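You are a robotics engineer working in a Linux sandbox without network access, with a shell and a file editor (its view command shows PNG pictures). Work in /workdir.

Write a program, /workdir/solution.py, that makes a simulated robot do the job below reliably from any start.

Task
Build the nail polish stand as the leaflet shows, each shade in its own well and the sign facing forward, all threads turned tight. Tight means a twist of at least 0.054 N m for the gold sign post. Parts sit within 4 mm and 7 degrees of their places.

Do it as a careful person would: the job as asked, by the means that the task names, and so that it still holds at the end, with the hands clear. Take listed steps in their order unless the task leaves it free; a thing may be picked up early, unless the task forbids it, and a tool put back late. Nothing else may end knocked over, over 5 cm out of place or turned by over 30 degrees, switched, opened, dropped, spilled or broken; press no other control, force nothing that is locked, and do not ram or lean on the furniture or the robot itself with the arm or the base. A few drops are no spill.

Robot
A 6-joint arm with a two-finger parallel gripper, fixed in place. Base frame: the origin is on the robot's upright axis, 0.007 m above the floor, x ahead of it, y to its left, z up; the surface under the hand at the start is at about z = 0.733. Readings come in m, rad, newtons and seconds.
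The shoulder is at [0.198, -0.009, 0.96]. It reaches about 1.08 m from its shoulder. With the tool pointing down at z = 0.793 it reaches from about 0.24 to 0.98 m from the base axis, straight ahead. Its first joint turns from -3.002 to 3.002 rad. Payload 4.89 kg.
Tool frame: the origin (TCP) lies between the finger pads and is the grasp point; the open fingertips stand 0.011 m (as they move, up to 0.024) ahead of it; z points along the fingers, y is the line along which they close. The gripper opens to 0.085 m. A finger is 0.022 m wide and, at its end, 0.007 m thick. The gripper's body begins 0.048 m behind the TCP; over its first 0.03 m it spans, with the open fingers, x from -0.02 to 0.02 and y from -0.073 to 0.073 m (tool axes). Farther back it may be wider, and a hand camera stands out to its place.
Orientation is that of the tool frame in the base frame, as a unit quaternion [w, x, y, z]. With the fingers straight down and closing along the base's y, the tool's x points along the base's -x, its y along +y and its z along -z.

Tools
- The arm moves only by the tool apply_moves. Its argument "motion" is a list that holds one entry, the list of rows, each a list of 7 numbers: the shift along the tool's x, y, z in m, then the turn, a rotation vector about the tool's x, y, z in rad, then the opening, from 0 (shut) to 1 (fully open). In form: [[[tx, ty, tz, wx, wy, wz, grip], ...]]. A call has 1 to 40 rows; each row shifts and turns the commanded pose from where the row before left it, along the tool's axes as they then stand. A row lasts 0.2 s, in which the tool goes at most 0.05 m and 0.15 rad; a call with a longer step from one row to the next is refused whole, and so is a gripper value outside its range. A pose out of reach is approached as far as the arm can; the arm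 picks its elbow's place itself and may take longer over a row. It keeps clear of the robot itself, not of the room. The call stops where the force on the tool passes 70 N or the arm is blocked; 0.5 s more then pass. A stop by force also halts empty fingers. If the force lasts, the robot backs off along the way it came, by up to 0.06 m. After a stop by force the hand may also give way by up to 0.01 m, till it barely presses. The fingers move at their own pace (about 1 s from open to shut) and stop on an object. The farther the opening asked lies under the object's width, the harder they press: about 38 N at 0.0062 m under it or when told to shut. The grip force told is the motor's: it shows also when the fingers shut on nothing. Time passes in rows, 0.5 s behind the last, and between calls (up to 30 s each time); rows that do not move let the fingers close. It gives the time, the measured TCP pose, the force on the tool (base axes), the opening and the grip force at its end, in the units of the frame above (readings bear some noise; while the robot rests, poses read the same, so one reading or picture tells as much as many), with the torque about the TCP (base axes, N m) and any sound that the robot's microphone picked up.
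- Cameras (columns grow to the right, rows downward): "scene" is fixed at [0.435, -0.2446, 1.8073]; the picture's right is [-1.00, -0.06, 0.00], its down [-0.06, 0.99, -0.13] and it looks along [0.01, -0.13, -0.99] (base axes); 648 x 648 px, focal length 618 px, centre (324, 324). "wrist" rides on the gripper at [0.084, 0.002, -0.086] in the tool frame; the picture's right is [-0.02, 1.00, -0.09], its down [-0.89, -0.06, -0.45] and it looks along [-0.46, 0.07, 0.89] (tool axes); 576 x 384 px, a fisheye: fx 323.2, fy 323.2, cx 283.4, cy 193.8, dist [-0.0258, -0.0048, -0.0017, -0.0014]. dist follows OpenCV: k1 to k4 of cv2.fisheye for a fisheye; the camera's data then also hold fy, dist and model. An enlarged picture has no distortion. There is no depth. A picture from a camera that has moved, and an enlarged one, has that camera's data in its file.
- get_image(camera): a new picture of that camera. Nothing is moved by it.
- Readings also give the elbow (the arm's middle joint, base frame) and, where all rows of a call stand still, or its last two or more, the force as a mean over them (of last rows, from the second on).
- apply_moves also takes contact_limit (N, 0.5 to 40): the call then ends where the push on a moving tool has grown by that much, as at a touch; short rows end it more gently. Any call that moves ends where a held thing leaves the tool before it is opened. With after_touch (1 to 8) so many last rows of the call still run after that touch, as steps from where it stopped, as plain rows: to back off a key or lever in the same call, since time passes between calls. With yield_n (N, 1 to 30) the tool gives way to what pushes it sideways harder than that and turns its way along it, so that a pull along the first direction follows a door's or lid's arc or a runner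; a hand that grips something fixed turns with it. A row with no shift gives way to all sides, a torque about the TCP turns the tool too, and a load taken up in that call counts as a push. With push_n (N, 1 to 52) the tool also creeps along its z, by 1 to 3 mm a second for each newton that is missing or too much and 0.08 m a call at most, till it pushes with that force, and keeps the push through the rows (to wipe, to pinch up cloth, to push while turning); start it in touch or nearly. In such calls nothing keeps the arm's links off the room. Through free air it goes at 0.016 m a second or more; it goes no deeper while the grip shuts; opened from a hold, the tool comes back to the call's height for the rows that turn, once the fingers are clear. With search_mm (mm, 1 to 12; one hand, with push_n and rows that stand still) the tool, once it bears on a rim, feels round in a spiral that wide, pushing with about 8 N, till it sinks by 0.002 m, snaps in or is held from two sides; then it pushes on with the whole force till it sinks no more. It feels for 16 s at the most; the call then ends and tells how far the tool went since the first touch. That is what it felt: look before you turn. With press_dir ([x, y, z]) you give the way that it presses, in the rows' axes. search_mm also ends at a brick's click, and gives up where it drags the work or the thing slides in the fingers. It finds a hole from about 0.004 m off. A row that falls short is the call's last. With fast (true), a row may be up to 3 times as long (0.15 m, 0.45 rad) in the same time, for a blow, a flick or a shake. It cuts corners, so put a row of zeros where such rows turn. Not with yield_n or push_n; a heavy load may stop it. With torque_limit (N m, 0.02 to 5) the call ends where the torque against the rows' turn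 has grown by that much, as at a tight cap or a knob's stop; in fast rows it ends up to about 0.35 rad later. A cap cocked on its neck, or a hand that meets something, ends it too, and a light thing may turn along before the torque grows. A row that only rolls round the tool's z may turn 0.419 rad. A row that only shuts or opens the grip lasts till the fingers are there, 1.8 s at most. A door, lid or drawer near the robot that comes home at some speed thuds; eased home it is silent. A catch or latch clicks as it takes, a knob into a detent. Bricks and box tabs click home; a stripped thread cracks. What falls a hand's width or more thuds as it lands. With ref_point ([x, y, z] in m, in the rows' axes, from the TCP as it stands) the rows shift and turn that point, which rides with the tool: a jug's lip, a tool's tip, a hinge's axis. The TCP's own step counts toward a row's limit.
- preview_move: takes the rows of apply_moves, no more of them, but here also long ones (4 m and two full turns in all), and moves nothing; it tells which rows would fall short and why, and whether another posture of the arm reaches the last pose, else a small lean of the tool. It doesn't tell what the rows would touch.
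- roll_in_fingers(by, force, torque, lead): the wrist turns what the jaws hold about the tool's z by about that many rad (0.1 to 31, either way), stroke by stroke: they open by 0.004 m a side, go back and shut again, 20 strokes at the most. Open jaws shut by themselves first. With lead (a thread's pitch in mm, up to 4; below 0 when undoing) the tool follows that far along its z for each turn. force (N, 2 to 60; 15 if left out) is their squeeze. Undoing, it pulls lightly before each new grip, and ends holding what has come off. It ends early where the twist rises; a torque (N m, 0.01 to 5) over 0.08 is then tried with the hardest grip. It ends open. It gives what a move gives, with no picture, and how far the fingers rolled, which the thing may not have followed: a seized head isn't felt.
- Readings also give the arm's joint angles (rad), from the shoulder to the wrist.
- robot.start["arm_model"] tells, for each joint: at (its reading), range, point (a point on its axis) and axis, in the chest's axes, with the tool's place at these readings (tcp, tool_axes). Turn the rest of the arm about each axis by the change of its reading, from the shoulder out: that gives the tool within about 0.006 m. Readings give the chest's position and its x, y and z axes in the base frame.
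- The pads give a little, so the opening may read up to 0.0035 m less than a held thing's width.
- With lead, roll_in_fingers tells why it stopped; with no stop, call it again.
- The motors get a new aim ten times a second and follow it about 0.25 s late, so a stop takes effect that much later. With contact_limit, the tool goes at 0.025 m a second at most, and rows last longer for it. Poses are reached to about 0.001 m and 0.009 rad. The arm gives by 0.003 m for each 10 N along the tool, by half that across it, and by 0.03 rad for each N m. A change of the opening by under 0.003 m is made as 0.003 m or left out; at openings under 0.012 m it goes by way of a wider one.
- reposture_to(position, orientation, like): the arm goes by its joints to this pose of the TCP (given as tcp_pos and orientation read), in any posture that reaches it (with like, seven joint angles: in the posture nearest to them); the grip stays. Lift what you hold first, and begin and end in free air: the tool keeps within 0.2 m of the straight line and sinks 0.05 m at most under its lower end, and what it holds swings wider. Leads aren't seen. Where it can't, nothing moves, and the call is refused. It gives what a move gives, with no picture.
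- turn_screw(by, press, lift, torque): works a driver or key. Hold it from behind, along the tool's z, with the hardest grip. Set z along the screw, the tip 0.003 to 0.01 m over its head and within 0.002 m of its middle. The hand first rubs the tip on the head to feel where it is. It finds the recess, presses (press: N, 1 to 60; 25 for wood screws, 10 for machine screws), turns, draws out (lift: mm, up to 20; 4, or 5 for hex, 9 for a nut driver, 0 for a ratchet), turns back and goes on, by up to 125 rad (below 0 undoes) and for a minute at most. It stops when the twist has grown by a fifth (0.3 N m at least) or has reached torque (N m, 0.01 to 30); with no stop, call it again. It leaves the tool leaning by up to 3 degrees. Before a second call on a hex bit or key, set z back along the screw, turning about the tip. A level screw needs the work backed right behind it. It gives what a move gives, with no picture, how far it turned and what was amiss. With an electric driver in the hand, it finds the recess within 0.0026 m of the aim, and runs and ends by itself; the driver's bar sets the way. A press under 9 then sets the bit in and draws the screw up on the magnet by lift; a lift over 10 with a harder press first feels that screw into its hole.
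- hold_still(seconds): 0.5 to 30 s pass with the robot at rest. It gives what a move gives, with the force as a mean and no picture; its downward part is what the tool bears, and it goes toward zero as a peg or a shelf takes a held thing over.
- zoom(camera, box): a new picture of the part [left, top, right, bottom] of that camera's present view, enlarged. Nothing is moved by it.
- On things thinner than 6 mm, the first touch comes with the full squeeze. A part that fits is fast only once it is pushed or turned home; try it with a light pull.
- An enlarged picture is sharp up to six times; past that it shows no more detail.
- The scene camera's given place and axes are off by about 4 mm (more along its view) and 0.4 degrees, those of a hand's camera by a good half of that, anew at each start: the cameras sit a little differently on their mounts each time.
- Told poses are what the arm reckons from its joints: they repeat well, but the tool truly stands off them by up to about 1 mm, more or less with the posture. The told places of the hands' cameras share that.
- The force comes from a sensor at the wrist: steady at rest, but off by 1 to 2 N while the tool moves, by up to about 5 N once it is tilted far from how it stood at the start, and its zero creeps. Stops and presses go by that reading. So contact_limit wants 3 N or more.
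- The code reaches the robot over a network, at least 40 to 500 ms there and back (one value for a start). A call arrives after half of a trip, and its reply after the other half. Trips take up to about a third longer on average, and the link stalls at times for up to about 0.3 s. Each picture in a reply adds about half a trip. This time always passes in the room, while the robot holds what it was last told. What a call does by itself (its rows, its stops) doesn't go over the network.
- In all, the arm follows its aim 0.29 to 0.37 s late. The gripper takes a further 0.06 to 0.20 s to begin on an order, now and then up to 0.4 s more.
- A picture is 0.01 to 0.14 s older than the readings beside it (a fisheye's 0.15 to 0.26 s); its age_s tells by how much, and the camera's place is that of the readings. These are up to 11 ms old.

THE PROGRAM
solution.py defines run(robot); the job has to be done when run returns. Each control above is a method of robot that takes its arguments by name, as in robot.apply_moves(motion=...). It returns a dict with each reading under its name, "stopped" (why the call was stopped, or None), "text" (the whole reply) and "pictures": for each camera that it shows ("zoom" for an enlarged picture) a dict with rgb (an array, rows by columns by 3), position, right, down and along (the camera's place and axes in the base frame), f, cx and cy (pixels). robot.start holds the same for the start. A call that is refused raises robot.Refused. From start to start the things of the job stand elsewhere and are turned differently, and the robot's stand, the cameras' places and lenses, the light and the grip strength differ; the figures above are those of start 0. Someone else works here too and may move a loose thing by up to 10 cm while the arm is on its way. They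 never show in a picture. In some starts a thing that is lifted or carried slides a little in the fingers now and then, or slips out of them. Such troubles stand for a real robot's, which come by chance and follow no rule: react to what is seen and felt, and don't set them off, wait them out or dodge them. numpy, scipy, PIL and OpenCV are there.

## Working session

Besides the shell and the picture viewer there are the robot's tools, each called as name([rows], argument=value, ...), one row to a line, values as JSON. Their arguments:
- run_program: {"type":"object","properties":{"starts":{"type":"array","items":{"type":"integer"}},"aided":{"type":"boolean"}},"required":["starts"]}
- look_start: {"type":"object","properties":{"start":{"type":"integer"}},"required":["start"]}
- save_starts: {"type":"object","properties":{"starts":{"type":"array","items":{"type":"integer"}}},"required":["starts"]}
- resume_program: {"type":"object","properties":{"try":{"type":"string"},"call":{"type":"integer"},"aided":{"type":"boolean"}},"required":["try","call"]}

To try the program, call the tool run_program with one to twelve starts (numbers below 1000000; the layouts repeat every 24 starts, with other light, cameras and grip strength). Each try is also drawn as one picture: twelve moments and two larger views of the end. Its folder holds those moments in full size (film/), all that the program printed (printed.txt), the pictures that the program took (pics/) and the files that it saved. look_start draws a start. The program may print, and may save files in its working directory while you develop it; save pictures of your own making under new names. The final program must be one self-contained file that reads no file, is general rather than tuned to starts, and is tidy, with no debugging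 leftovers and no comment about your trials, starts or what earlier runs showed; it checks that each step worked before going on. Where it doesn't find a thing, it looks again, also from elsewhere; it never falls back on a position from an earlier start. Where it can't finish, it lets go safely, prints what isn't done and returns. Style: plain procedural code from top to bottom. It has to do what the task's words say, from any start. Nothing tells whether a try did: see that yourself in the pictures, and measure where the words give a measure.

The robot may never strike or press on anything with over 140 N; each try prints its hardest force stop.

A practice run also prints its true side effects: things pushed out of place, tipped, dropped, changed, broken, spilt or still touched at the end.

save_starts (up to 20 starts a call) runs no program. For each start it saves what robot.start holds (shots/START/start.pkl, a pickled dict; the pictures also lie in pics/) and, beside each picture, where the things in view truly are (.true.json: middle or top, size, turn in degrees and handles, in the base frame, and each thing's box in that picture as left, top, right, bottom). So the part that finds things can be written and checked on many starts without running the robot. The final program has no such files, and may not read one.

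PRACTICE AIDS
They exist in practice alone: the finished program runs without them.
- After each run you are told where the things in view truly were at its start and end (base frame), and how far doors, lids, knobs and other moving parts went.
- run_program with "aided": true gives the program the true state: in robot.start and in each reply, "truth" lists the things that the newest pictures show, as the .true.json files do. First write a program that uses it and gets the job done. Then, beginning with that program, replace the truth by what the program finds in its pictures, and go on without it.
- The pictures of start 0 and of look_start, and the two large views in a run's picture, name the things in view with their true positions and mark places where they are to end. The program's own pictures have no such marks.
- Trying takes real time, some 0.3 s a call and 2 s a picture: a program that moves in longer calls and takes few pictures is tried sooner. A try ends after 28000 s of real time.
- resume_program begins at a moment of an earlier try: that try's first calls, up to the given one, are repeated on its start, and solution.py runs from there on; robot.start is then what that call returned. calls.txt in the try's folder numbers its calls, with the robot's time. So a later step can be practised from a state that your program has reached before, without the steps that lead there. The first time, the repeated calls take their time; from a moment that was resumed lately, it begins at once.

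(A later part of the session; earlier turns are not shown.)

```bash
cd /workdir && ls && ls src exp && wc -l src/*.py && cat build.sh
```

```text
__pycache__
ba.py
build.sh
data
dev.py
exp
lib.py
mont.py
pics
runs
shots
solution.py
src
start0
tmp
exp:
collect.py
common.py
geo.py
mast.py

src:
10_basics.py
20_motion.py
30_camera.py
40_shapes.py
45_fit.py
50_find.py
   82 src/10_basics.py
  130 src/20_motion.py
   81 src/30_camera.py
  228 src/40_shapes.py
  122 src/45_fit.py
   39 src/50_find.py
  682 total
#!/bin/bash
# build.sh [extra files]: lib.py = src only; solution.py = src + extras
cd /workdir; cat src/*.py > lib.py; cat lib.py "$@" > solution.py; python3 -m py_compile solution.py
```

```bash
cd /workdir && cat src/10_basics.py src/20_motion.py src/30_camera.py
```

```text
"""Build the nail polish stand shown on the leaflet.

The hand camera is calibrated on the base plate, every part is found by fitting
its shape to pictures, and each one is then picked, measured in the fingers,
fitted by touch and checked. Poses are 4 x 4 matrices in the robot's base frame.
"""
import cv2
import numpy as np
from scipy import ndimage
from scipy.optimize import linear_sum_assignment
from scipy.spatial.transform import Rotation

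MM = 0.001
UP = np.array([0.0, 0.0, 1.0])
JAW = 0.085

# What the program knows of the robot and of the bench; filled in by run().
ARM = {}
BENCH = {}


# ------------------------------------------------------------------ geometry

def turn(vector):
    return Rotation.from_rotvec(vector).as_matrix()


def turn_vector(matrix):
    return Rotation.from_matrix(matrix).as_rotvec()


def pose(position=(0, 0, 0), axes=np.eye(3)):
    result = np.eye(4)
    result[:3, :3] = axes
    result[:3, 3] = position
    return result


def level_pose(position, yaw):
    return pose(position, turn(UP * yaw))


def inverse(frame):
    return pose(-frame[:3, :3].T @ frame[:3, 3], frame[:3, :3].T)


def carry(frame, points):
    """Points given in a frame, expressed in that frame's parent."""
    return np.asarray(points, float) @ frame[:3, :3].T + frame[:3, 3]


def shifted(frame, shift):
    return pose(frame[:3, 3] + shift, frame[:3, :3])


def unit(vectors):
    vectors = np.asarray(vectors, float)
    return vectors / (np.linalg.norm(vectors, axis=-1, keepdims=True) + 1e-12)


def length(vector):
    return float(np.linalg.norm(vector))


def heading(vector):
    return float(np.arctan2(vector[1], vector[0]))


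def wrap(angle):
    return (angle + np.pi) % (2 * np.pi) - np.pi


def swing(start, end):
    """Rotation vector of the shortest turn from one direction to another."""
    axis = np.cross(start, end)
    return unit(axis) * np.arctan2(length(axis), np.dot(start, end))


def hand_axes(yaw, pitch=0.0):
    """Fingers down and the camera looking toward yaw; pitch lowers its gaze."""
    return turn(UP * yaw) @ np.diag([-1.0, 1.0, -1.0]) @ turn([0, pitch, 0])


# -------------------------------------------------------------------- motion

def note(reply):
    """Keep the newest readings."""
    w, x, y, z = reply["orientation"]
    ARM["reply"] = reply
    ARM["tool"] = pose(reply["tcp_pos"], Rotation.from_quat([x, y, z, w]).as_matrix())
    ARM["width"] = reply["grip_width"]
    return reply


def wake(robot):
    """Take the arm's dimensions and first readings."""
    model = robot.start["arm_model"]
    point, across = np.array(model["point"]), np.array(model["axis"][1])
    ARM.update(
        robot=robot,
        root=np.array(robot.start["chest position"]) + point[0],
        upper=length(np.cross(point[3] - point[1], across)),
        fore=length(np.cross(point[4] - point[3], across)),
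        offset=float((point[6] - point[0]) @ across),
        wrist=abs((point[6] - point[5]) @ model["axis"][5]),
        hand=abs((model["tcp"] - point[5]) @ model["axis"][6]),
        lens=np.eye(4), mounts=[], held=None)
    note(robot.start)
    ARM.update(aim=ARM["tool"], trust=0, grip=min(1.0, ARM["width"] / JAW))
    learn_mount(robot.start["pictures"]["wrist"])


def posture(tool):
    """First and last joint angle, stretch of the arm and wrist places for a tool pose."""
    along = tool[:3, 2]
    wrist = tool[:3, 3] - ARM["hand"] * along
    radius = length((wrist - ARM["root"])[:2])
    waist = heading(wrist - ARM["root"]) - np.arcsin(min(1.0, ARM["offset"] / radius))
    across = np.array([-np.sin(waist), np.cos(waist), 0.0])
    back = unit(np.cross(across, along))
    knuckle = wrist + ARM["wrist"] * back
    forearm_end = knuckle - ARM["offset"] * across
    return dict(waist=waist, radius=radius, skew=abs(across @ along),
                roll=np.arctan2(tool[:3, 0] @ np.cross(along, back), tool[:3, 0] @ back),
                stretch=length(forearm_end - ARM["root"]) / (ARM["upper"] + ARM["fore"]),
                links=np.array([wrist, knuckle, forearm_end]))


def reachable(tool):
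    joints = posture(tool)
    return (0.25 < joints["stretch"] < 0.985 and joints["radius"] > 0.25
            and joints["skew"] < 0.9 and abs(joints["roll"]) < 2.98)


def send(path, rest=3, **options):
    """Run the tool along poses, one row each, then let it rest for some rows."""
    rows, last = [], ARM["aim"]
    for frame in path:
        step = inverse(last) @ frame
        rows.append([*step[:3, 3], *turn_vector(step[:3, :3]), ARM["grip"]])
        last = frame
    rows += [[0, 0, 0, 0, 0, 0, ARM["grip"]]] * rest
    for first in range(0, len(rows), 40):
        batch = np.array(rows[first:first + 40], float).tolist()
        reply = note(ARM["robot"].apply_moves(motion=[batch], **options))
        if reply["stopped"]:
            break
    # The joints move in small steps, so the commanded pose is a running mean of readings.
    miss = inverse(last) @ ARM["tool"]
    astray = length(miss[:3, 3]) > 2.5 * MM or length(turn_vector(miss[:3, :3])) > 0.025
    ARM["trust"] = 1 if reply["stopped"] or astray else min(ARM["trust"] + 1, 4)
    ARM["aim"] = last @ pose(miss[:3, 3] / ARM["trust"],
                             turn(turn_vector(miss[:3, :3]) / ARM["trust"]))
    return reply


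def eased(rows):
    """Fractions of a move that starts and ends gently."""
    count = int(np.ceil(rows))
    if count < 2:
        return np.array([1.0])
    pace = np.array([0.35, 0.7] + [1.0] * (count - 2) + [0.7, 0.35])
    return np.cumsum(pace) / pace.sum()


def line(start, end, step=0.02, angle=0.12):
    shift = end[:3, 3] - start[:3, 3]
    spin = turn_vector(start[:3, :3].T @ end[:3, :3])
    return [pose(start[:3, 3] + share * shift, start[:3, :3] @ turn(share * spin))
            for share in eased(max(length(shift) / step, length(spin) / angle))]


def sweep(start, end):
    """Poses between two far ones, turning the way that the last joint allows."""
    leans, yaws, windings, wrists = [], [], [], []
    for frame in (start, end):
        lean = swing(-UP, frame[:3, 2])
        joints = posture(frame)
        leans.append(lean)
        yaws.append(heading(turn(-lean) @ -frame[:3, 0]))
        windings.append(joints["waist"] - joints["roll"])
        wrists.append((joints["links"][0] - ARM["root"])[:2])
    winding = windings[1] - windings[0]
    spin = winding + wrap(yaws[1] - yaws[0] - winding)
    nearest = min(length(wrists[0]), length(wrists[1]), 0.36)
    path = []
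    for share in eased(max(length(end[:3, 3] - start[:3, 3]) / 0.03,
                           (abs(spin) + length(leans[1] - leans[0])) / 0.14)):
        axes = turn(leans[0] + share * (leans[1] - leans[0])) @ hand_axes(yaws[0] + share * spin)
        wrist = wrists[0] + share * (wrists[1] - wrists[0])
        wrist = ARM["root"][:2] + unit(wrist) * max(nearest, length(wrist))
        height = start[2, 3] + share * (end[2, 3] - start[2, 3])
        frame = pose([*(wrist + ARM["hand"] * axes[:2, 2]), height], axes)
        inward = np.append(unit(ARM["root"][:2] - wrist), 0)
        for _ in range(80):
            if share < 1 and posture(frame)["stretch"] > 0.988:
                frame = shifted(frame, 2 * MM * inward)
            else:
                break
        path += line(path[-1] if path else start, frame, 0.045, 0.145)
    return path


def glide(target, step=0.02, rest=3, **options):
    """Move straight to a nearby pose."""
    return send(line(ARM["aim"], target, step), rest, **options)


def set_jaws(width, rest=4):
    ARM["grip"] = float(np.clip(width / JAW, 0, 1))
    return send([], rest)


# ------------------------------------------------------------------- cameras

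def told_pose(picture):
    axes = np.column_stack([picture["right"], picture["down"], picture["along"]])
    return pose(picture["position"], Rotation.from_matrix(axes).as_matrix())


def learn_mount(picture):
    """Average the hand camera's told place on the tool over all pictures."""
    ARM["mounts"].append(inverse(ARM["tool"]) @ told_pose(picture))
    mean = np.median(ARM["mounts"], axis=0)
    ARM["mount"] = pose(mean[:3, 3], Rotation.from_matrix(mean[:3, :3]).as_matrix())


def make_view(picture, on_hand=True):
    """A picture with what is needed to project into it."""
    view = dict(told=told_pose(picture), f=picture["f"], rgb=np.asarray(picture["rgb"], np.float32),
                centre=np.array([picture["cx"], picture["cy"]]) - 0.5, tool=None)
    view["pose"] = view["told"]
    if on_hand:
        view.update(pose=view["told"] @ ARM["lens"], tool=view["told"] @ inverse(ARM["mount"]),
                    width=ARM["width"])
    return view


def project(view, points):
    """Pixels of base frame points, and whether they lie in the picture."""
    local = (np.asarray(points, float) - view["pose"][:3, 3]) @ view["pose"][:3, :3]
    pixels = view["f"] * local[..., :2] / np.maximum(local[..., 2:], 1e-3) + view["centre"]
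    size = np.array(view["rgb"].shape[1::-1])
    return pixels, (local[..., 2] > 0.02) & np.all((pixels > 2) & (pixels < size - 3), axis=-1)


def sample(image, pixels):
    """Image values at pixels of any array shape."""
    flat = np.clip(pixels, -9, 9999).reshape(-1, 2).astype(np.float32)
    padded = np.zeros((len(flat) // 1024 * 1024 + 1024, 2), np.float32)
    padded[:len(flat)] = flat
    values = cv2.remap(image, padded.reshape(-1, 1024, 2), None, cv2.INTER_LINEAR,
                       borderMode=cv2.BORDER_REPLICATE)
    return values.reshape(len(padded), -1)[:len(flat)].reshape(pixels.shape[:-1] + image.shape[2:])


def camera_on(tool):
    return tool @ ARM["mount"] @ ARM["lens"]


def shoot_window(middle, half):
    """Enlarged hand picture of a square window, given as tangents off the camera's axis."""
    lens = ARM["robot"].start["pictures"]["wrist"]
    centre = np.array([lens["cx"], lens["cy"]])
    size = np.array(lens["rgb"].shape[1::-1])
    half = max(half, size[0] / lens["f"] / 12)
    ticks = np.linspace(-half, half, 9)
    grid = np.stack(np.meshgrid(ticks, ticks), axis=-1) + middle
    angle = np.arctan(np.linalg.norm(grid, axis=-1, keepdims=True))
    bent = angle * (1 + sum(k * angle ** (2 * i + 2) for i, k in enumerate(lens["dist"])))
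    pixels = centre + lens["f"] * bent * unit(grid)
    low = np.clip([pixels[:, 0, 0].max(), pixels[0, :, 1].max()], 0, size - 30)
    high = np.clip([pixels[:, -1, 0].min(), pixels[-1, :, 1].min()], low + 30, size)
    box = [int(round(value)) for value in (*low, *high)]
    picture = ARM["robot"].zoom(camera="wrist", box=box)["pictures"]["zoom"]
    learn_mount(picture)
    return make_view(picture)


def shoot(points, margin=0.01):
    """Enlarged hand picture that holds these points."""
    local = carry(inverse(camera_on(ARM["tool"])), np.reshape(points, (-1, 3)))
    depth = np.maximum(local[:, 2:], 0.03)
    low = np.clip(((local[:, :2] - margin) / depth).min(axis=0), -1.2, 1.2)
    high = np.clip(((local[:, :2] + margin) / depth).max(axis=0), -1.2, 1.2)
    return shoot_window((low + high) / 2, (high - low).max() / 2)


def viewpoint(target, yaw, pitch, distance, rise=0.12):
    """Tool pose that puts a point this far from the camera, a little above its axis."""
    camera = camera_on(pose(axes=hand_axes(yaw, pitch)))
    return pose(target - carry(camera, unit([0, -rise, 1]) * distance), hand_axes(yaw, pitch))
```

```bash
cd /workdir && cat src/40_shapes.py src/45_fit.py src/50_find.py
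```

```text
# -------------------------------------------------------------------- shapes
# The kit's proportions in mm; its true size is measured on the base plate. All
# frames have x to the right, y to the rear and z up, as the part is built in.

KIT = dict(
    mat_x=388.0, mat_y=164.6, mat_shift=-29.7, mat_h=13.0,
    plate_x=120.0, plate_y=84.6, plate_h=15.8, slot_x=98.1, slot_y=-10.4, slot_w=3.5, slot_l=50.7,
    stud_x=60.0, stud_y=73.1, stud_r=2.45, stud_h=11.1,
    post_r=6.95, post_h=156.1, pin_r=3.9, pin_h=177.0,
    side_w=2.85, tongue_l=49.9, tongue_h=12.1, step_l=46.0, step_h=32.0, first_h=23.7,
    tab_l=7.85, tab_h=16.0,
    rail_x=112.0, rail_y=19.9, rail_h=17.6, well_pitch=44.0, well_r=13.45, eye_w=3.75, eye_l=8.8,
    body_r=12.5, body_h=31.4, neck_h=39.7, cap_r=7.25, top_r=6.95, top_h=73.0,
    sign_x=94.6, sign_h=54.8, sign_back=-7.3, sign_front=-12.0, socket_r=7.8, socket_h=25.6,
    bore_r=4.4)


def slab_edges(outline, low, high, axes=(0, 1, 2), hole=False):
    """Edge samples (point, tangent, both face normals) of an extruded outline.

    The outline runs anticlockwise; of a hole only the upper rim is kept."""
    outline, rows = np.array(outline, float), []
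    for before, start, end in zip(np.roll(outline, 1, 0), outline, np.roll(outline, -1, 0)):
        came, goes = unit(start - before), unit(end - start)
        wall = np.array([goes[1], -goes[0], 0]) * (-1 if hole else 1)
        count = max(1, round(length(end - start) / 3.5))
        for share in (np.arange(count) + 0.5) / count:
            for height, face in [(high, UP)] if hole else [(high, UP), (low, -UP)]:
                rows.append([[*(start + share * (end - start)), height], [*goes, 0], wall, face])
        if not hole and came[0] * goes[1] - came[1] * goes[0] > 0:
            count = max(2, round((high - low) / 3.5))
            for share in (np.arange(count) + 0.75) / (count + 0.5):
                rows.append([[*start, low + share * (high - low)], UP, wall, [came[1], -came[0], 0]])
    return np.array(rows, float)[:, :, np.argsort(axes)]


def lathe_edges(profile, middle=(0, 0)):
    """Edge samples of a turned shape whose (radius, height) profile runs upward."""
    profile, rows = np.array(profile, float), []
    slopes = unit(np.diff(profile, axis=0))
    normals = slopes[:, ::-1] * [1, -1]

    def spun(pair, angle):
        return [pair[0] * np.cos(angle), pair[0] * np.sin(angle), pair[1]]

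    for start, end, slope, normal in zip(profile, profile[1:], slopes, normals):
        count = round(abs(end[1] - start[1]) / 3.5) if normal[0] > 0 else 0
        for share in (np.arange(count) + 0.5) / max(count, 1):
            for angle in np.arange(32) * np.pi / 16:
                rows.append([spun(start + share * (end - start), angle), spun(slope, angle),
                             spun(normal, angle - np.pi / 32), spun(normal, angle + np.pi / 32)])
    for ring, below, above in zip(profile[1:], normals, normals[1:]):
        for angle in np.linspace(0, 2 * np.pi, max(10, round(2.2 * ring[0])), endpoint=False):
            rows.append([spun(ring, angle), spun([1, 0], angle + np.pi / 2),
                         spun(below, angle), spun(above, angle)])
    rows = np.array(rows)
    rows[:, 0, :2] += middle
    return rows


def oblong(half_x, half_y, x=0.0, y=0.0):
    return np.array([[-1, -1], [1, -1], [1, 1], [-1, 1]]) * [half_x, half_y] + [x, y]


def block(half_x, half_y, low, high, x=0.0, y=0.0):
    """A solid box as middle, half sizes and a flag that it is not round."""
    return [x, y, (low + high) / 2, half_x, half_y, (high - low) / 2, 0]


def drum(radius, low, high, x=0.0, y=0.0):
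    return [x, y, (low + high) / 2, radius, radius, (high - low) / 2, 1]


def plate_shape(k):
    edges = [slab_edges(oblong(k["plate_x"], k["plate_y"]), -k["plate_h"], 0)]
    solids = [block(k["plate_x"], k["plate_y"], -k["plate_h"], 0)]
    radius, height = k["stud_r"], k["stud_h"]
    for end in (-1, 1):
        slot = oblong(k["slot_w"], k["slot_l"], end * k["slot_x"], k["slot_y"])
        stud = (end * k["stud_x"], k["stud_y"])
        edges += [slab_edges(slot, 0, 0, hole=True),
                  lathe_edges([(radius, 0), (radius, height - 0.6), (radius - 0.6, height),
                               (0, height)], stud)]
        solids.append(drum(radius, 0, height, *stud))
    return edges, solids


def post_shape(k):
    profile = [(0, 0), (k["post_r"], 0), (k["post_r"], k["post_h"]), (k["pin_r"], k["post_h"])]
    pin = [(k["pin_r"], k["post_h"]), (k["pin_r"], k["pin_h"] - 3), (k["pin_r"] - 1.5, k["pin_h"]),
           (0, k["pin_h"])]
    return ([lathe_edges(profile), lathe_edges(pin)],
            [drum(k["post_r"], 0, k["post_h"]), drum(k["pin_r"], k["post_h"], k["pin_h"] - 1)])


def side_shape(k):
    half, foot = k["step_l"] / 2, k["tongue_h"]
    outline = [(-3 * half, foot), (-k["tongue_l"], foot), (-k["tongue_l"], 0), (k["tongue_l"], 0),
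               (k["tongue_l"], foot), (3 * half, foot)]
    solids = [block(k["side_w"], k["tongue_l"], 0, foot + 2)]
    for row in (2, 1, 0):
        y, z = (row - 1) * k["step_l"], k["first_h"] + row * k["step_h"]
        outline += [(y + half, z), (y + k["tab_l"], z), (y + k["tab_l"], z + k["tab_h"]),
                    (y - k["tab_l"], z + k["tab_h"]), (y - k["tab_l"], z), (y - half, z)]
        solids += [block(k["side_w"], half, foot, z, 0, y),
                   block(k["side_w"], k["tab_l"], z - 2, z + k["tab_h"], 0, y)]
    return [slab_edges(outline, -k["side_w"], k["side_w"], axes=(1, 2, 0))], solids


def rail_shape(k):
    top, radius = k["rail_h"], k["well_r"]
    edges = [slab_edges(oblong(k["rail_x"], k["rail_y"]), 0, top)]
    edges += [slab_edges(oblong(k["eye_w"], k["eye_l"], end * k["slot_x"]), 0, top, hole=True)
              for end in (-1, 1)]
    edges += [lathe_edges([(radius + 1, top), (radius, top), (radius, top - 1)],
                          ((column - 1.5) * k["well_pitch"], 0)) for column in range(4)]
    return edges, [block(k["rail_x"], k["rail_y"], 0, top)]


def bottle_shape(k):
    body, shoulder, neck = k["body_r"], k["body_h"], k["neck_h"]
    profile = [(0, 0), (body - 1.5, 0), (body, 1.8), (body, shoulder),
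               (body - 1.6, 0.45 * shoulder + 0.55 * neck), (k["cap_r"], neck)]
    cap = [(k["cap_r"], neck), (k["top_r"], k["top_h"] - 1.3), (k["top_r"] - 1.2, k["top_h"]),
           (0, k["top_h"])]
    return ([lathe_edges(profile), lathe_edges(cap)],
            [drum(body, 1, shoulder + 1), drum(k["top_r"] + 0.3, shoulder, k["top_h"] - 0.6)])


def sign_shape(k):
    depth, y = (k["sign_back"] - k["sign_front"]) / 2, (k["sign_back"] + k["sign_front"]) / 2
    edges = [slab_edges(oblong(k["sign_x"], depth, 0, y), 0, k["sign_h"])]
    solids = [block(k["sign_x"], depth, 0, k["sign_h"], 0, y)]
    for x in (-k["stud_x"], k["stud_x"]):
        edges.append(lathe_edges([(0, 0), (k["socket_r"], 0), (k["socket_r"], k["socket_h"]),
                                  (k["bore_r"], k["socket_h"]), (k["bore_r"], 0)], (x, 0)))
        solids.append(drum(k["socket_r"], 0, k["socket_h"], x))
    return edges, solids


def in_metres(solids, scale=1.0):
    return np.array(solids, float) * ([scale * MM] * 6 + [1])


def build_shapes(scale):
    """Edge samples and solids of every kind of part, at the kit's true size."""
    makers = dict(plate=plate_shape, post=post_shape, side=side_shape, rail=rail_shape,
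                  bottle=bottle_shape, sign=sign_shape)
    BENCH.update(scale=scale, edges={}, solids={})
    for kind, maker in makers.items():
        edges, solids = maker(KIT)
        BENCH["edges"][kind] = np.concatenate(edges) * np.array([scale * MM, 1, 1, 1])[:, None]
        BENCH["solids"][kind] = in_metres(solids, scale)


def size(name):
    return KIT[name] * BENCH["scale"] * MM


def fingertip(width):
    """How far the fingertips stand ahead of the TCP at this opening."""
    return np.sqrt(0.0575 ** 2 - (width / 2 - 0.0057) ** 2) - 0.033


def hand_solids(width):
    """The gripper and its camera as boxes in the tool frame; the pads come first."""
    gap, tip = width / 2 / MM, fingertip(width) / MM
    elbow = 62 + 0.26 * gap
    solids = [block(11, 3.4, tip - 38, tip, 0, hand * (gap + 3.4)) for hand in (-1, 1)]
    for hand in (-1, 1):
        solids += [block(7.5, 3.2, tip - 38, tip - 6, 0, hand * (gap + 9.8)),
                   block(14, 7, tip - 50, tip - 37, 0, hand * (gap + 8)),
                   block(14, 15, tip - 58, tip - 43, 0, hand * (gap + 17))]
        for share in (0.3, 0.65, 1.0):
            inner, outer = gap + 3 + share * (4 - gap), gap + 32 + share * (elbow - gap - 32)
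            low = tip - 58 - 38 * share
            solids.append(block(19.5, (outer - inner) / 2, low - 8 * share, low + 14, 0,
                                hand * (outer + inner) / 2))
    solids += [block(14, 22, -90, -49), block(20, 43, -106, -72), drum(39, -240, -104),
               block(12, 19, -124, -85, -43), block(20, 22, -122, -80, 80),
               block(18, 8, -130, -106, 55)]
    return in_metres(solids)


def placed(solids, frame):
    """Solids as frames, half sizes and round flags in the frame's parent."""
    frames = np.repeat(frame[None], len(solids), axis=0)
    frames[:, :3, 3] = carry(frame, solids[:, :3])
    return frames, solids[:, 3:6], solids[:, 6] > 0


def body_of(part):
    return placed(BENCH["solids"][part["kind"]], part["pose"])


def joined(bodies):
    return tuple(np.concatenate(column) for column in zip(*bodies))


def within(body, points):
    """Points in the frame of each solid: an array of solids by points by 3."""
    return (points[None] - body[0][:, None, :3, 3]) @ body[0][:, :3, :3]


def distances(body, points):
    """Signed distance of each point to the nearest solid."""
    local = within(body, points)
    over = np.abs(local) - body[1][:, None]
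    over[body[2], :, 0] = np.linalg.norm(local[body[2], :, :2], axis=-1) - body[1][body[2], :1]
    over[body[2], :, 1] = -1.0
    return (np.linalg.norm(np.maximum(over, 0), axis=-1) + np.minimum(over.max(axis=-1), 0)).min(axis=0)


def hidden(body, points, eye, swell):
    """Whether solids, grown by swell, lie between each point and the eye."""
    half = (body[1] + swell)[:, None]
    start = within(body, points)
    ray = within(body, eye[None]) - start + 1e-9
    one, other = (-half - start) / ray, (half - start) / ray
    enter, leave = np.minimum(one, other).max(axis=-1), np.maximum(one, other).min(axis=-1)
    square = (ray[..., :2] ** 2).sum(axis=-1)
    nearest = -(start[..., :2] * ray[..., :2]).sum(axis=-1) / square
    chord = nearest ** 2 - ((start[..., :2] ** 2).sum(axis=-1) - half[..., 0] ** 2) / square
    chord = np.where(body[2][:, None], np.sqrt(np.maximum(chord, 0)), np.inf)
    enter, leave = np.maximum(enter, nearest - chord), np.minimum(leave, nearest + chord)
    return (np.maximum(enter, 0) < np.minimum(leave, 0.9)).any(axis=0)


# ------------------------------------------------- fitting shapes to pictures

def visible_edges(part, view, others=None):
    """Samples of the part's outline and sharp creases that a view can show."""
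    edges, frame = BENCH["edges"][part["kind"]], part["pose"]
    eye = view["pose"][:3, 3]
    sight = unit(carry(inverse(frame), eye) - edges[:, 0])
    facing = np.einsum("nk,njk->nj", sight, edges[:, 2:])
    outline = (facing[:, 0] > 0) != (facing[:, 1] > 0)
    crease = (facing.min(axis=1) > 0.12) & ((edges[:, 2] * edges[:, 3]).sum(axis=1) < 0.1)
    chosen = np.flatnonzero((outline | crease) & (np.abs((sight * edges[:, 1]).sum(axis=1)) < 0.97))
    points = carry(frame, edges[chosen, 0])
    pixels, seen = project(view, points)
    if seen.any():
        seen &= ~hidden(body_of(part), points, eye, -0.6 * MM)
        if others is not None:
            seen &= ~hidden(others, points + 2 * MM * unit(eye - points), eye, 0.5 * MM)
        if view["tool"] is not None:
            seen &= ~hidden(placed(hand_solids(view["width"])[:-3], view["tool"]), points, eye, MM)
    edges, points, pixels = edges[chosen[seen]], points[seen], pixels[seen]
    along = unit(project(view, points + MM * edges[:, 1] @ frame[:3, :3].T)[0] - pixels)
    normal = along[:, ::-1] * [1, -1]
    outward = project(view, points + MM * (edges[:, 2] + edges[:, 3]) @ frame[:3, :3].T)[0] - pixels
    normal *= np.where((normal * outward).sum(axis=1) < 0, -1, 1)[:, None]
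    return dict(view=view, local=edges[:, 0], pixels=pixels, along=along, normal=normal,
                outline=outline[chosen[seen]],
                metres=(points - eye) @ view["pose"][:3, 2] / view["f"])


def seek_edges(found, reach):
    """Add the three clearest picture edges across each sample, with their worth."""
    span = int(np.clip(reach / np.median(found["metres"]), 4, 70))
    ticks = np.arange(-span - 4, span + 5)
    spots = (found["pixels"][:, None, None] + found["normal"][:, None, None] * ticks[:, None, None]
             + found["along"][:, None, None] * np.array([-2.4, -1.2, 0, 1.2, 2.4])[:, None])
    profile = sample(found["view"]["rgb"], spots).mean(axis=2)
    slope = np.linalg.norm(ndimage.gaussian_filter1d(profile, 0.8, axis=1, order=1), axis=-1)
    before, here, after = slope[:, 3:-5], slope[:, 4:-4], slope[:, 5:-3]
    contrast = here / (profile[:, 4:-4].mean(axis=-1) + 30)
    worth = np.where((here > before) & (here >= after), contrast ** 2 / (contrast ** 2 + 0.05 ** 2), 0)
    offset = ticks[4:-4] + 0.5 * (after - before) / np.maximum(2 * here - before - after, 1e-6)
    best = np.argsort(-worth * (1 - 0.3 * np.abs(ticks[4:-4]) / span), axis=1)[:, :3]
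    found.update(offsets=np.take_along_axis(offset, best, 1), worth=np.take_along_axis(worth, best, 1))
    return found


def edge_errors(found, frame, spread, grow=1.0):
    """Per sample: its place, its distance from the likeliest edge, that one's gradient, a weight."""
    view, points = found["view"], carry(frame, found["local"] * grow)
    pixels = project(view, points)[0]
    moved = ((pixels - found["pixels"]) * found["normal"]).sum(axis=1)
    misses = (moved[:, None] - found["offsets"]) * found["metres"][:, None]
    spread = np.maximum(spread, 0.7 * found["metres"])[:, None]
    weights = found["worth"] / (1 + (misses / spread) ** 2) ** 2
    pick = np.arange(len(points)), weights.argmax(axis=1)
    lean = ((pixels - view["centre"]) * found["normal"]).sum(axis=1) / view["f"]
    gradient = np.column_stack([found["normal"], -lean]) @ view["pose"][:3, :3].T
    return points, misses[pick], gradient, weights[pick]


def gather_edges(part, views, others, reach):
    found = [visible_edges(part, view, others) for view in views]
    return [seek_edges(each, reach) for each in found if len(each["local"]) > 5]


def fit(part, views, freedom, reaches, others=None, about=None):
    """Move a part onto its edges in the views; returns how well they match, 0 to 1.

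    freedom gives the likely error of its pose (three shifts, three turns) in the
    frame about, which by default is level and at the part's origin."""
    about = pose(part["pose"][:3, 3]) if about is None else about
    first, change = inverse(about) @ part["pose"], np.zeros(6)
    stiffness = np.diag((MM / np.maximum(freedom, 1e-7)) ** 2)
    for reach in reaches:
        found = gather_edges(part, views, others, reach)
        if not found:
            return 0.0
        for spread in reach * np.array([0.8, 0.6, 0.45, 0.35, 0.3]):
            points, misses, gradient, weights = joined(
                [edge_errors(each, part["pose"], spread) for each in found])
            gradient = gradient @ about[:3, :3]
            arms = carry(inverse(about), points) - change[:3]
            slopes = np.hstack([gradient, np.cross(arms, gradient)])
            change -= np.linalg.solve(slopes.T * weights @ slopes + stiffness,
                                      slopes.T @ (weights * misses) + stiffness @ change)
            part["pose"] = about @ pose(change[:3], turn(change[3:])) @ first
    weights = np.concatenate([edge_errors(each, part["pose"], 1.5 * MM)[3] for each in found])
    return float(weights.sum() / (len(weights) + 5))


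def fit_lens(plate, views, reaches):
    """Solve for the plate's pose, the kit's size and the hand camera's true mounting."""
    stiffness = np.diag((MM / np.array([1, 1, 1, 1, 0.05] + [0.004] * 3 + [0.008] * 3)) ** 2)
    for reach in reaches:
        found, grow = gather_edges(plate, views, None, reach), 1.0
        if not found:
            return 0.0
        for spread in reach * np.array([0.8, 0.6, 0.45, 0.35, 0.3, 0.3]):
            rows = []
            for each in found:
                points, misses, gradient, weights = edge_errors(each, plate["pose"], spread, grow)
                arms, camera = points - plate["pose"][:3, 3], each["view"]["pose"]
                local = gradient @ camera[:3, :3]
                rows.append((np.column_stack([gradient, np.cross(arms, gradient)[:, 2],
                                              (arms * gradient).sum(axis=1), -local,
                                              -np.cross(carry(inverse(camera), points), local)]),
                             misses, weights))
            slopes, misses, weights = joined(rows)
            known = np.r_[np.zeros(4), BENCH["scale"] * grow - 1,
                          ARM["lens"][:3, 3], turn_vector(ARM["lens"][:3, :3])]
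            step = -np.linalg.solve(slopes.T * weights @ slopes + stiffness,
                                    slopes.T @ (weights * misses) + stiffness @ known)
            plate["pose"] = shifted(plate["pose"], step[:3]) @ pose(axes=turn(UP * step[3]))
            grow *= 1 + step[4]
            ARM["lens"] = ARM["lens"] @ pose(step[5:8], turn(step[8:]))
            for view in views:
                view["pose"] = view["told"] @ ARM["lens"]
        build_shapes(BENCH["scale"] * grow)
    return float(np.concatenate([edge_errors(each, plate["pose"], 1.5 * MM, grow)[3]
                                 for each in found]).mean())


# ---------------------------------------------------------- finding the bench

def off_mat(local):
    """How far points in the plate's frame lie outside the mat."""
    return np.maximum(np.abs(local[..., 0]) - size("mat_x"),
                      np.abs(local[..., 1] - size("mat_shift")) - size("mat_y"))


def off_plate(local):
    return np.maximum(np.abs(local[..., 0]) - size("plate_x"), np.abs(local[..., 1]) - size("plate_y"))


def find_mat(views, level):
    """Rough pose of the base plate, from the green mat round it, and a score."""
    cell, reach = 0.008, 70
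    xs, ys = np.arange(-0.7, 1.5, cell), np.arange(-1.4, 1.4, cell)
    grid = np.stack([*np.meshgrid(xs, ys), np.full((len(ys), len(xs)), level)], axis=-1)
    votes = np.zeros(grid.shape[:2], np.float32)
    for view in views:
        pixels, seen = project(view, grid)
        colour = sample(cv2.GaussianBlur(view["rgb"], (0, 0), 1.0), pixels) + 6
        green = np.log(colour[..., 1] / (0.75 * colour[..., 0] + 0.25 * colour[..., 2]))
        green[colour[..., 1] < 40] = 0
        split = np.percentile(green[seen], 98) - 0.12 if seen.any() else 0
        votes += seen * np.clip((green - split) / 0.06, -1, 1)
    ticks = np.arange(-reach, reach + 1) * cell
    around = np.stack(np.meshgrid(ticks, ticks), axis=-1)
    best = (-np.inf, None)
    for yaw in np.radians(np.arange(0, 360, 3)):
        local = around @ turn(UP * yaw)[:2, :2]
        beyond, on_plate = off_mat(local), off_plate(local) < 0
        pattern = np.where(on_plate, -1.5, np.where(beyond < 0, 1.0, -0.7 * (beyond < 0.05)))
        pattern = (pattern / np.abs(pattern).sum()).astype(np.float32)
        _, score, _, (column, row) = cv2.minMaxLoc(cv2.matchTemplate(votes, pattern, cv2.TM_CCORR))
        if score > best[0]:
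            best = (score, level_pose(grid[row + reach, column + reach], yaw))
    return best[1], best[0] / len(views)
```

```bash
cd /workdir && cat dev.py ba.py exp/common.py exp/collect.py mont.py; ls runs | tr '\n' ' '; ls data pics tmp | head -50
```

```text
import numpy as np, time, os, sys, pickle, cv2, json, glob
from scipy.spatial.transform import Rotation as Rot
np.set_printoptions(suppress=True,linewidth=200,precision=4)
def Rq(q): return Rot.from_quat([q[1],q[2],q[3],q[0]]).as_matrix()
def down(yaw,pitch=0): return Rot.from_euler('z',yaw).as_matrix()@np.diag([-1.,1,-1])@Rot.from_euler('y',pitch).as_matrix()
S={}
def rows(robot,rw,**k):
    r=robot.apply_moves(motion=[[[float(x) for x in q] for q in rw]],**k);S['r']=r;return r
def go(robot,p,R,g=1,still=2,**k):
    p0=np.array(S['r']['tcp_pos']);R0=Rq(S['r']['orientation'])
    w=Rot.from_matrix(R0.T@R).as_rotvec();d=np.array(p)-p0
    n=int(max(1,np.ceil(np.linalg.norm(d)/.045),np.ceil(np.linalg.norm(w)/.14)))
    rw=[[*((R0@Rot.from_rotvec(w*i/n).as_matrix()).T@d/n),*(w/n),g] for i in range(n)]+[[0]*6+[g]]*still
    return rows(robot,rw,**k)
def err(tag,p,R):
    r=S['r'];print(tag,r['time_s'],np.round((np.array(r['tcp_pos'])-p)*1000,2),np.round(Rot.from_matrix(Rq(r['orientation'])@R.T).as_rotvec()*1000,0),r['joint angles'],r['stopped'])
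def truth(i):
    s={}
    for cam in ('scene','wrist'):
        for t in json.load(open(f'/workdir/shots/{i}/pics/000_{cam}.true.json'))['things']:
            s[(t['name'],tuple(t['centre']))]=t
    return list(s.values())
def unpack(v):
    v=dict(v);v['rgb']=cv2.imdecode(v['rgb'],1).astype(np.float32);return v
def load(i,name='data.pkl'):
    D=pickle.load(open(sorted(glob.glob(f'/workdir/runs/*_start{i}/{name}'))[-1],'rb'))
    for k,v in D.items():
        if isinstance(v,list) and v and isinstance(v[0],dict) and 'rgb' in v[0]: D[k]=[unpack(x) for x in v]
    return D
def bgr(v): return np.ascontiguousarray(np.clip(v['rgb'],0,255).astype(np.uint8)[...,::-1])
from mont import mont
def draw(v,parts,others=None,z=1,crop=None):
    import lib
    im=cv2.resize(bgr(v),None,fx=z,fy=z,interpolation=cv2.INTER_CUBIC)
    for p in parts:
        e=lib.visible_edges(p,v,others)
        for q,o in zip(e['pixels'],e['outline']):
            cv2.circle(im,tuple(int(round(((a+.5)*z-.5)*16)) for a in q),12,(0,255,255) if o else (0,0,255),-1,cv2.LINE_AA,4)
    return im
def calib(D,verbose=False):
    import lib
    from lib import ARM,BENCH,MM
    ARM['lens']=np.eye(4);ARM['mount']=D['mount'];lib.build_shapes(.965)
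    plate=dict(kind='plate',pose=D['F'].copy())
    q=lib.fit(plate,D['cal'],[.05,.05,.02,0,0,.2],[.03,.02,.012])
    q2=lib.fit_lens(plate,D['cal'],[.012,.008,.004,.002,.0015])
    for k,V in D.items():
        if isinstance(V,list):
            for v in V:
                if v['tool'] is not None: v['pose']=v['told']@ARM['lens']
    if verbose: print('q %.2f %.2f'%(q,q2),'scale %.4f'%BENCH['scale'],plate['pose'][:3,3],'lens',(ARM['lens'][:3,3]*1000).round(2),(lib.turn_vector(ARM['lens'][:3,:3])*1000).round(1))
    return plate
def bp(v,u,w,z):
    d=v['pose'][:3,:3]@[(u-v['centre'][0])/v['f'],(w-v['centre'][1])/v['f'],1];return v['pose'][:3,3]+d*(z-v['pose'][2,3])/d[2]
STARTS=[0,1,2,4,9,10,15,16,17,20,22,23]
def fake(D):
    import lib,types
    lib.wake(types.SimpleNamespace(start=D['start']))
from dev import *
import lib
from lib import *
from scipy.spatial import cKDTree
def truth_parts(i):
    P=[]
    for t in truth(i%24):
        kind={'side':'side','rail':'rail','polish':'bottle'}.get(t['name'].split()[-1])
        if kind and not t['tilt']: P.append(dict(kind=kind,name=t['name'].split()[0],pose=level_pose([*t['centre'][:2],t['foot_top_z'][0]],np.radians(t['yaw']))))
    return P
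def others_of(p,parts): return joined([body_of(q) for q in parts if q is not p])
def ba(parts,views,keys,reaches,sv=(.0004,.0007),sf=1e-6,fixscale=False):
    for v in views: v.setdefault('corr',np.zeros(6));v.setdefault('f0',v['f'])
    nk=len(keys);N=nk+8+6*len(parts)+6*len(views);df=views[0]['f']/views[0]['f0']-1
    for reach in reaches:
        s=BENCH['scale'];E0=dict(BENCH['edges']);dE=[]
        for k in keys:
            KIT[k]+=1e-5;build_shapes(s);dE.append({a:(BENCH['edges'][a][:,0]-E0[a][:,0])/1e-8 for a in E0});KIT[k]-=1e-5
        build_shapes(s);trees={a:cKDTree(E0[a][:,0]) for a in E0}
        H=np.zeros((N,N));b=np.zeros(N);rs=[]
        for ip,p in enumerate(parts):
            oth=others_of(p,parts) if len(parts)>1 else None
            for iv,v in enumerate(views):
                for e in gather_edges(p,[v],oth,reach):
                    pts,m,g,w=edge_errors(e,p['pose'],reach*.4);idx=trees[p['kind']].query(e['local'])[1]
                    w=w*np.clip(.0005/e['metres'],0,2)**2*4
                    J=np.zeros((len(m),N));gl=g@p['pose'][:3,:3];C=v['pose'];gc=g@C[:3,:3];pc=carry(inverse(C),pts)
                    for j in range(nk): J[:,j]=(dE[j][p['kind']][idx]*gl).sum(1)
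                    Jc=np.c_[-gc,-np.cross(pc,gc)]
                    J[:,nk]=(e['local']*gl).sum(1);J[:,nk+1]=(pc[:,:2]*gc[:,:2]).sum(1);J[:,nk+2:nk+8]=Jc
                    o=nk+8+6*ip;J[:,o:o+6]=np.c_[g,np.cross(pts-p['pose'][:3,3],g)]
                    o=nk+8+6*len(parts)+6*iv;J[:,o:o+6]=Jc
                    nz=np.flatnonzero(np.abs(J).sum(0));Jn=J[:,nz]
                    H[np.ix_(nz,nz)]+=Jn.T*w@Jn;b[nz]+=Jn.T@(w*m);rs.append(m)
        sig=np.r_[[.002]*nk,1e-7 if fixscale else .05,sf,[.004]*3,[.008]*3,[.01,.01,.01,1e-6,1e-6,.1]*len(parts),([sv[0]]*3+[sv[1]]*3)*len(views)]
        known=np.r_[np.zeros(nk+1),df,ARM['lens'][:3,3],turn_vector(ARM['lens'][:3,:3]),np.zeros(6*len(parts)),np.concatenate([v['corr'] for v in views])]
        K=np.diag((MM/sig)**2);x=-np.linalg.solve(H+K,b+K@known)
        for j,k in enumerate(keys): KIT[k]+=x[j]*1000
        build_shapes(s*(1+x[nk]));df+=x[nk+1];ARM['lens']=ARM['lens']@pose(x[nk+2:nk+5],turn(x[nk+5:nk+8]))
        for ip,p in enumerate(parts):
            d=x[nk+8+6*ip:][:6];p['pose']=pose(p['pose'][:3,3]+d[:3],turn(d[3:])@p['pose'][:3,:3])
        for iv,v in enumerate(views):
            v['corr']=v['corr']+x[nk+8+6*len(parts)+6*iv:][:6];v['pose']=v['told']@ARM['lens']@pose(v['corr'][:3],turn(v['corr'][3:]));v['f']=v['f0']*(1+df)
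    print('med res %.3f'%(np.median(np.abs(np.concatenate(rs)))*1000),'scale %.4f df %.4f'%(BENCH['scale'],df),'lens',(ARM['lens'][:3,3]*1000).round(2),(turn_vector(ARM['lens'][:3,:3])*1000).round(1),'corr rms',(np.std([v['corr'] for v in views],0)*1000).round(2))

import pickle
def pack(v):
    v=dict(v);v['rgb']=cv2.imencode('.png',v['rgb'].astype(np.uint8))[1];return v
def pick_view(target,yaw,pitch,dist,floor,F):
    opts=sorted([(abs(dy)*.5+abs(dp),dy,dp) for dy in np.arange(-3,3.1,.25) for dp in np.arange(-.8,.4,.1)])
    for _,dy,dp in opts:
        if not -.5<pitch+dp<.45: continue
        for d in (dist,dist+.05,dist+.1):
            T=viewpoint(target,yaw+dy,pitch+dp,d,.2)
            if reachable(T) and T[2,3]>floor and carry(inverse(F),carry(T,[[0,0,0],[.1,0,-.08]]))[:,1].max()<.26: return T
def fly(T):
    r=send(sweep(ARM['aim'],T),4)
    e=length(ARM['tool'][:3,3]-T[:3,3])
    if e>.003 or r['stopped']: print('MISS',e,r['stopped'],[l for l in r['text'].split(chr(10)) if 'row' in l])
def run(robot):
    wake(robot);build_shapes(.965)
    D=dict(start=robot.start,cal=[],survey=[],leaf=[])
    F,s=find_mat([make_view(robot.start['pictures']['scene'],False)],.763)
    D['F']=F
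    glide(shifted(ARM['aim'],UP*(1.15-ARM['aim'][2,3])))
    D['wide']=[pack(shoot_window(np.array([0,-.1]),1.0))]
    rear=heading(F[:3,1])
    corners=carry(F,[[x*.135,y*.1,0] for x in (-1,1) for y in (-1,1)])
    for dy,p in [(0,.25),(0,-.3),(1.4,-.2),(2.3,.2),(-1.2,-.2),(-2.3,.2),(-.7,.4)]:
        fly(pick_view(F[:3,3],rear+dy,p,.36,1.01,F));D['cal'].append(pack(shoot(corners)))
    for dy,p,Y,Xs in [(0,.15,-.13,(.4,.2,0,-.2,-.38)),(0,-.2,.12,(-.38,-.2,0,.2,.4)),(-1.4,-.1,-.02,(.42,.25,0,-.25)),(1.4,-.1,-.02,(-.38,-.2,0,.25))]:
        for X in Xs:
            t=carry(F,[X,Y,0]);T=pick_view(t,rear+dy,p,.42,1.02,F)
            if T is None: print('none',X,Y);continue
            fly(T);D['survey'].append(pack(shoot_window(np.array([0,-.17]),.5)))
    t=carry(F,[.05,.33,.05]);fly(pick_view(t,rear,-.4,.42,1.02,F));D['leaf'].append(pack(shoot_window(np.array([0,-.17]),.5)))
    D['mount']=ARM['mount']
    pickle.dump(D,open('data.pkl','wb'))
    print(' '*600)
import sys,cv2,numpy as np
def mont(files,out,cols,size=None,labels=None):
    ims=[cv2.imread(f) if isinstance(f,str) else f for f in files]
    if size: ims=[cv2.resize(i,(size,int(size*i.shape[0]/i.shape[1])),interpolation=cv2.INTER_AREA) for i in ims]
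    h=max(i.shape[0] for i in ims); w=max(i.shape[1] for i in ims)
    rows=(len(ims)+cols-1)//cols
    M=np.zeros((rows*h,cols*w,3),np.uint8)
    for k,i in enumerate(ims):
        i=i.copy()
        if labels: cv2.putText(i,str(labels[k]),(5,22),0,0.7,(0,255,255),2)
        M[k//cols*h:k//cols*h+i.shape[0],k%cols*w:k%cols*w+i.shape[1]]=i
    cv2.imwrite(out,M)
if __name__=='__main__':
    mont(sys.argv[4:],sys.argv[1],int(sys.argv[2]),int(sys.argv[3]),[f.split('/')[-1][:-4] for f in sys.argv[4:]])
002_start1 004_start0 005_start0 006_start0 006_start1 008_start0 008_start1 009_start12 010_start10 010_start15 010_start16 010_start17 010_start2 010_start20 010_start22 010_start23 010_start4 010_start9 011_start4 data:

pics:

tmp:
a.png
b.png
ba12.pkl
m0.png
m1.png
m2.png
m3.png
p12.pkl
t.py
```

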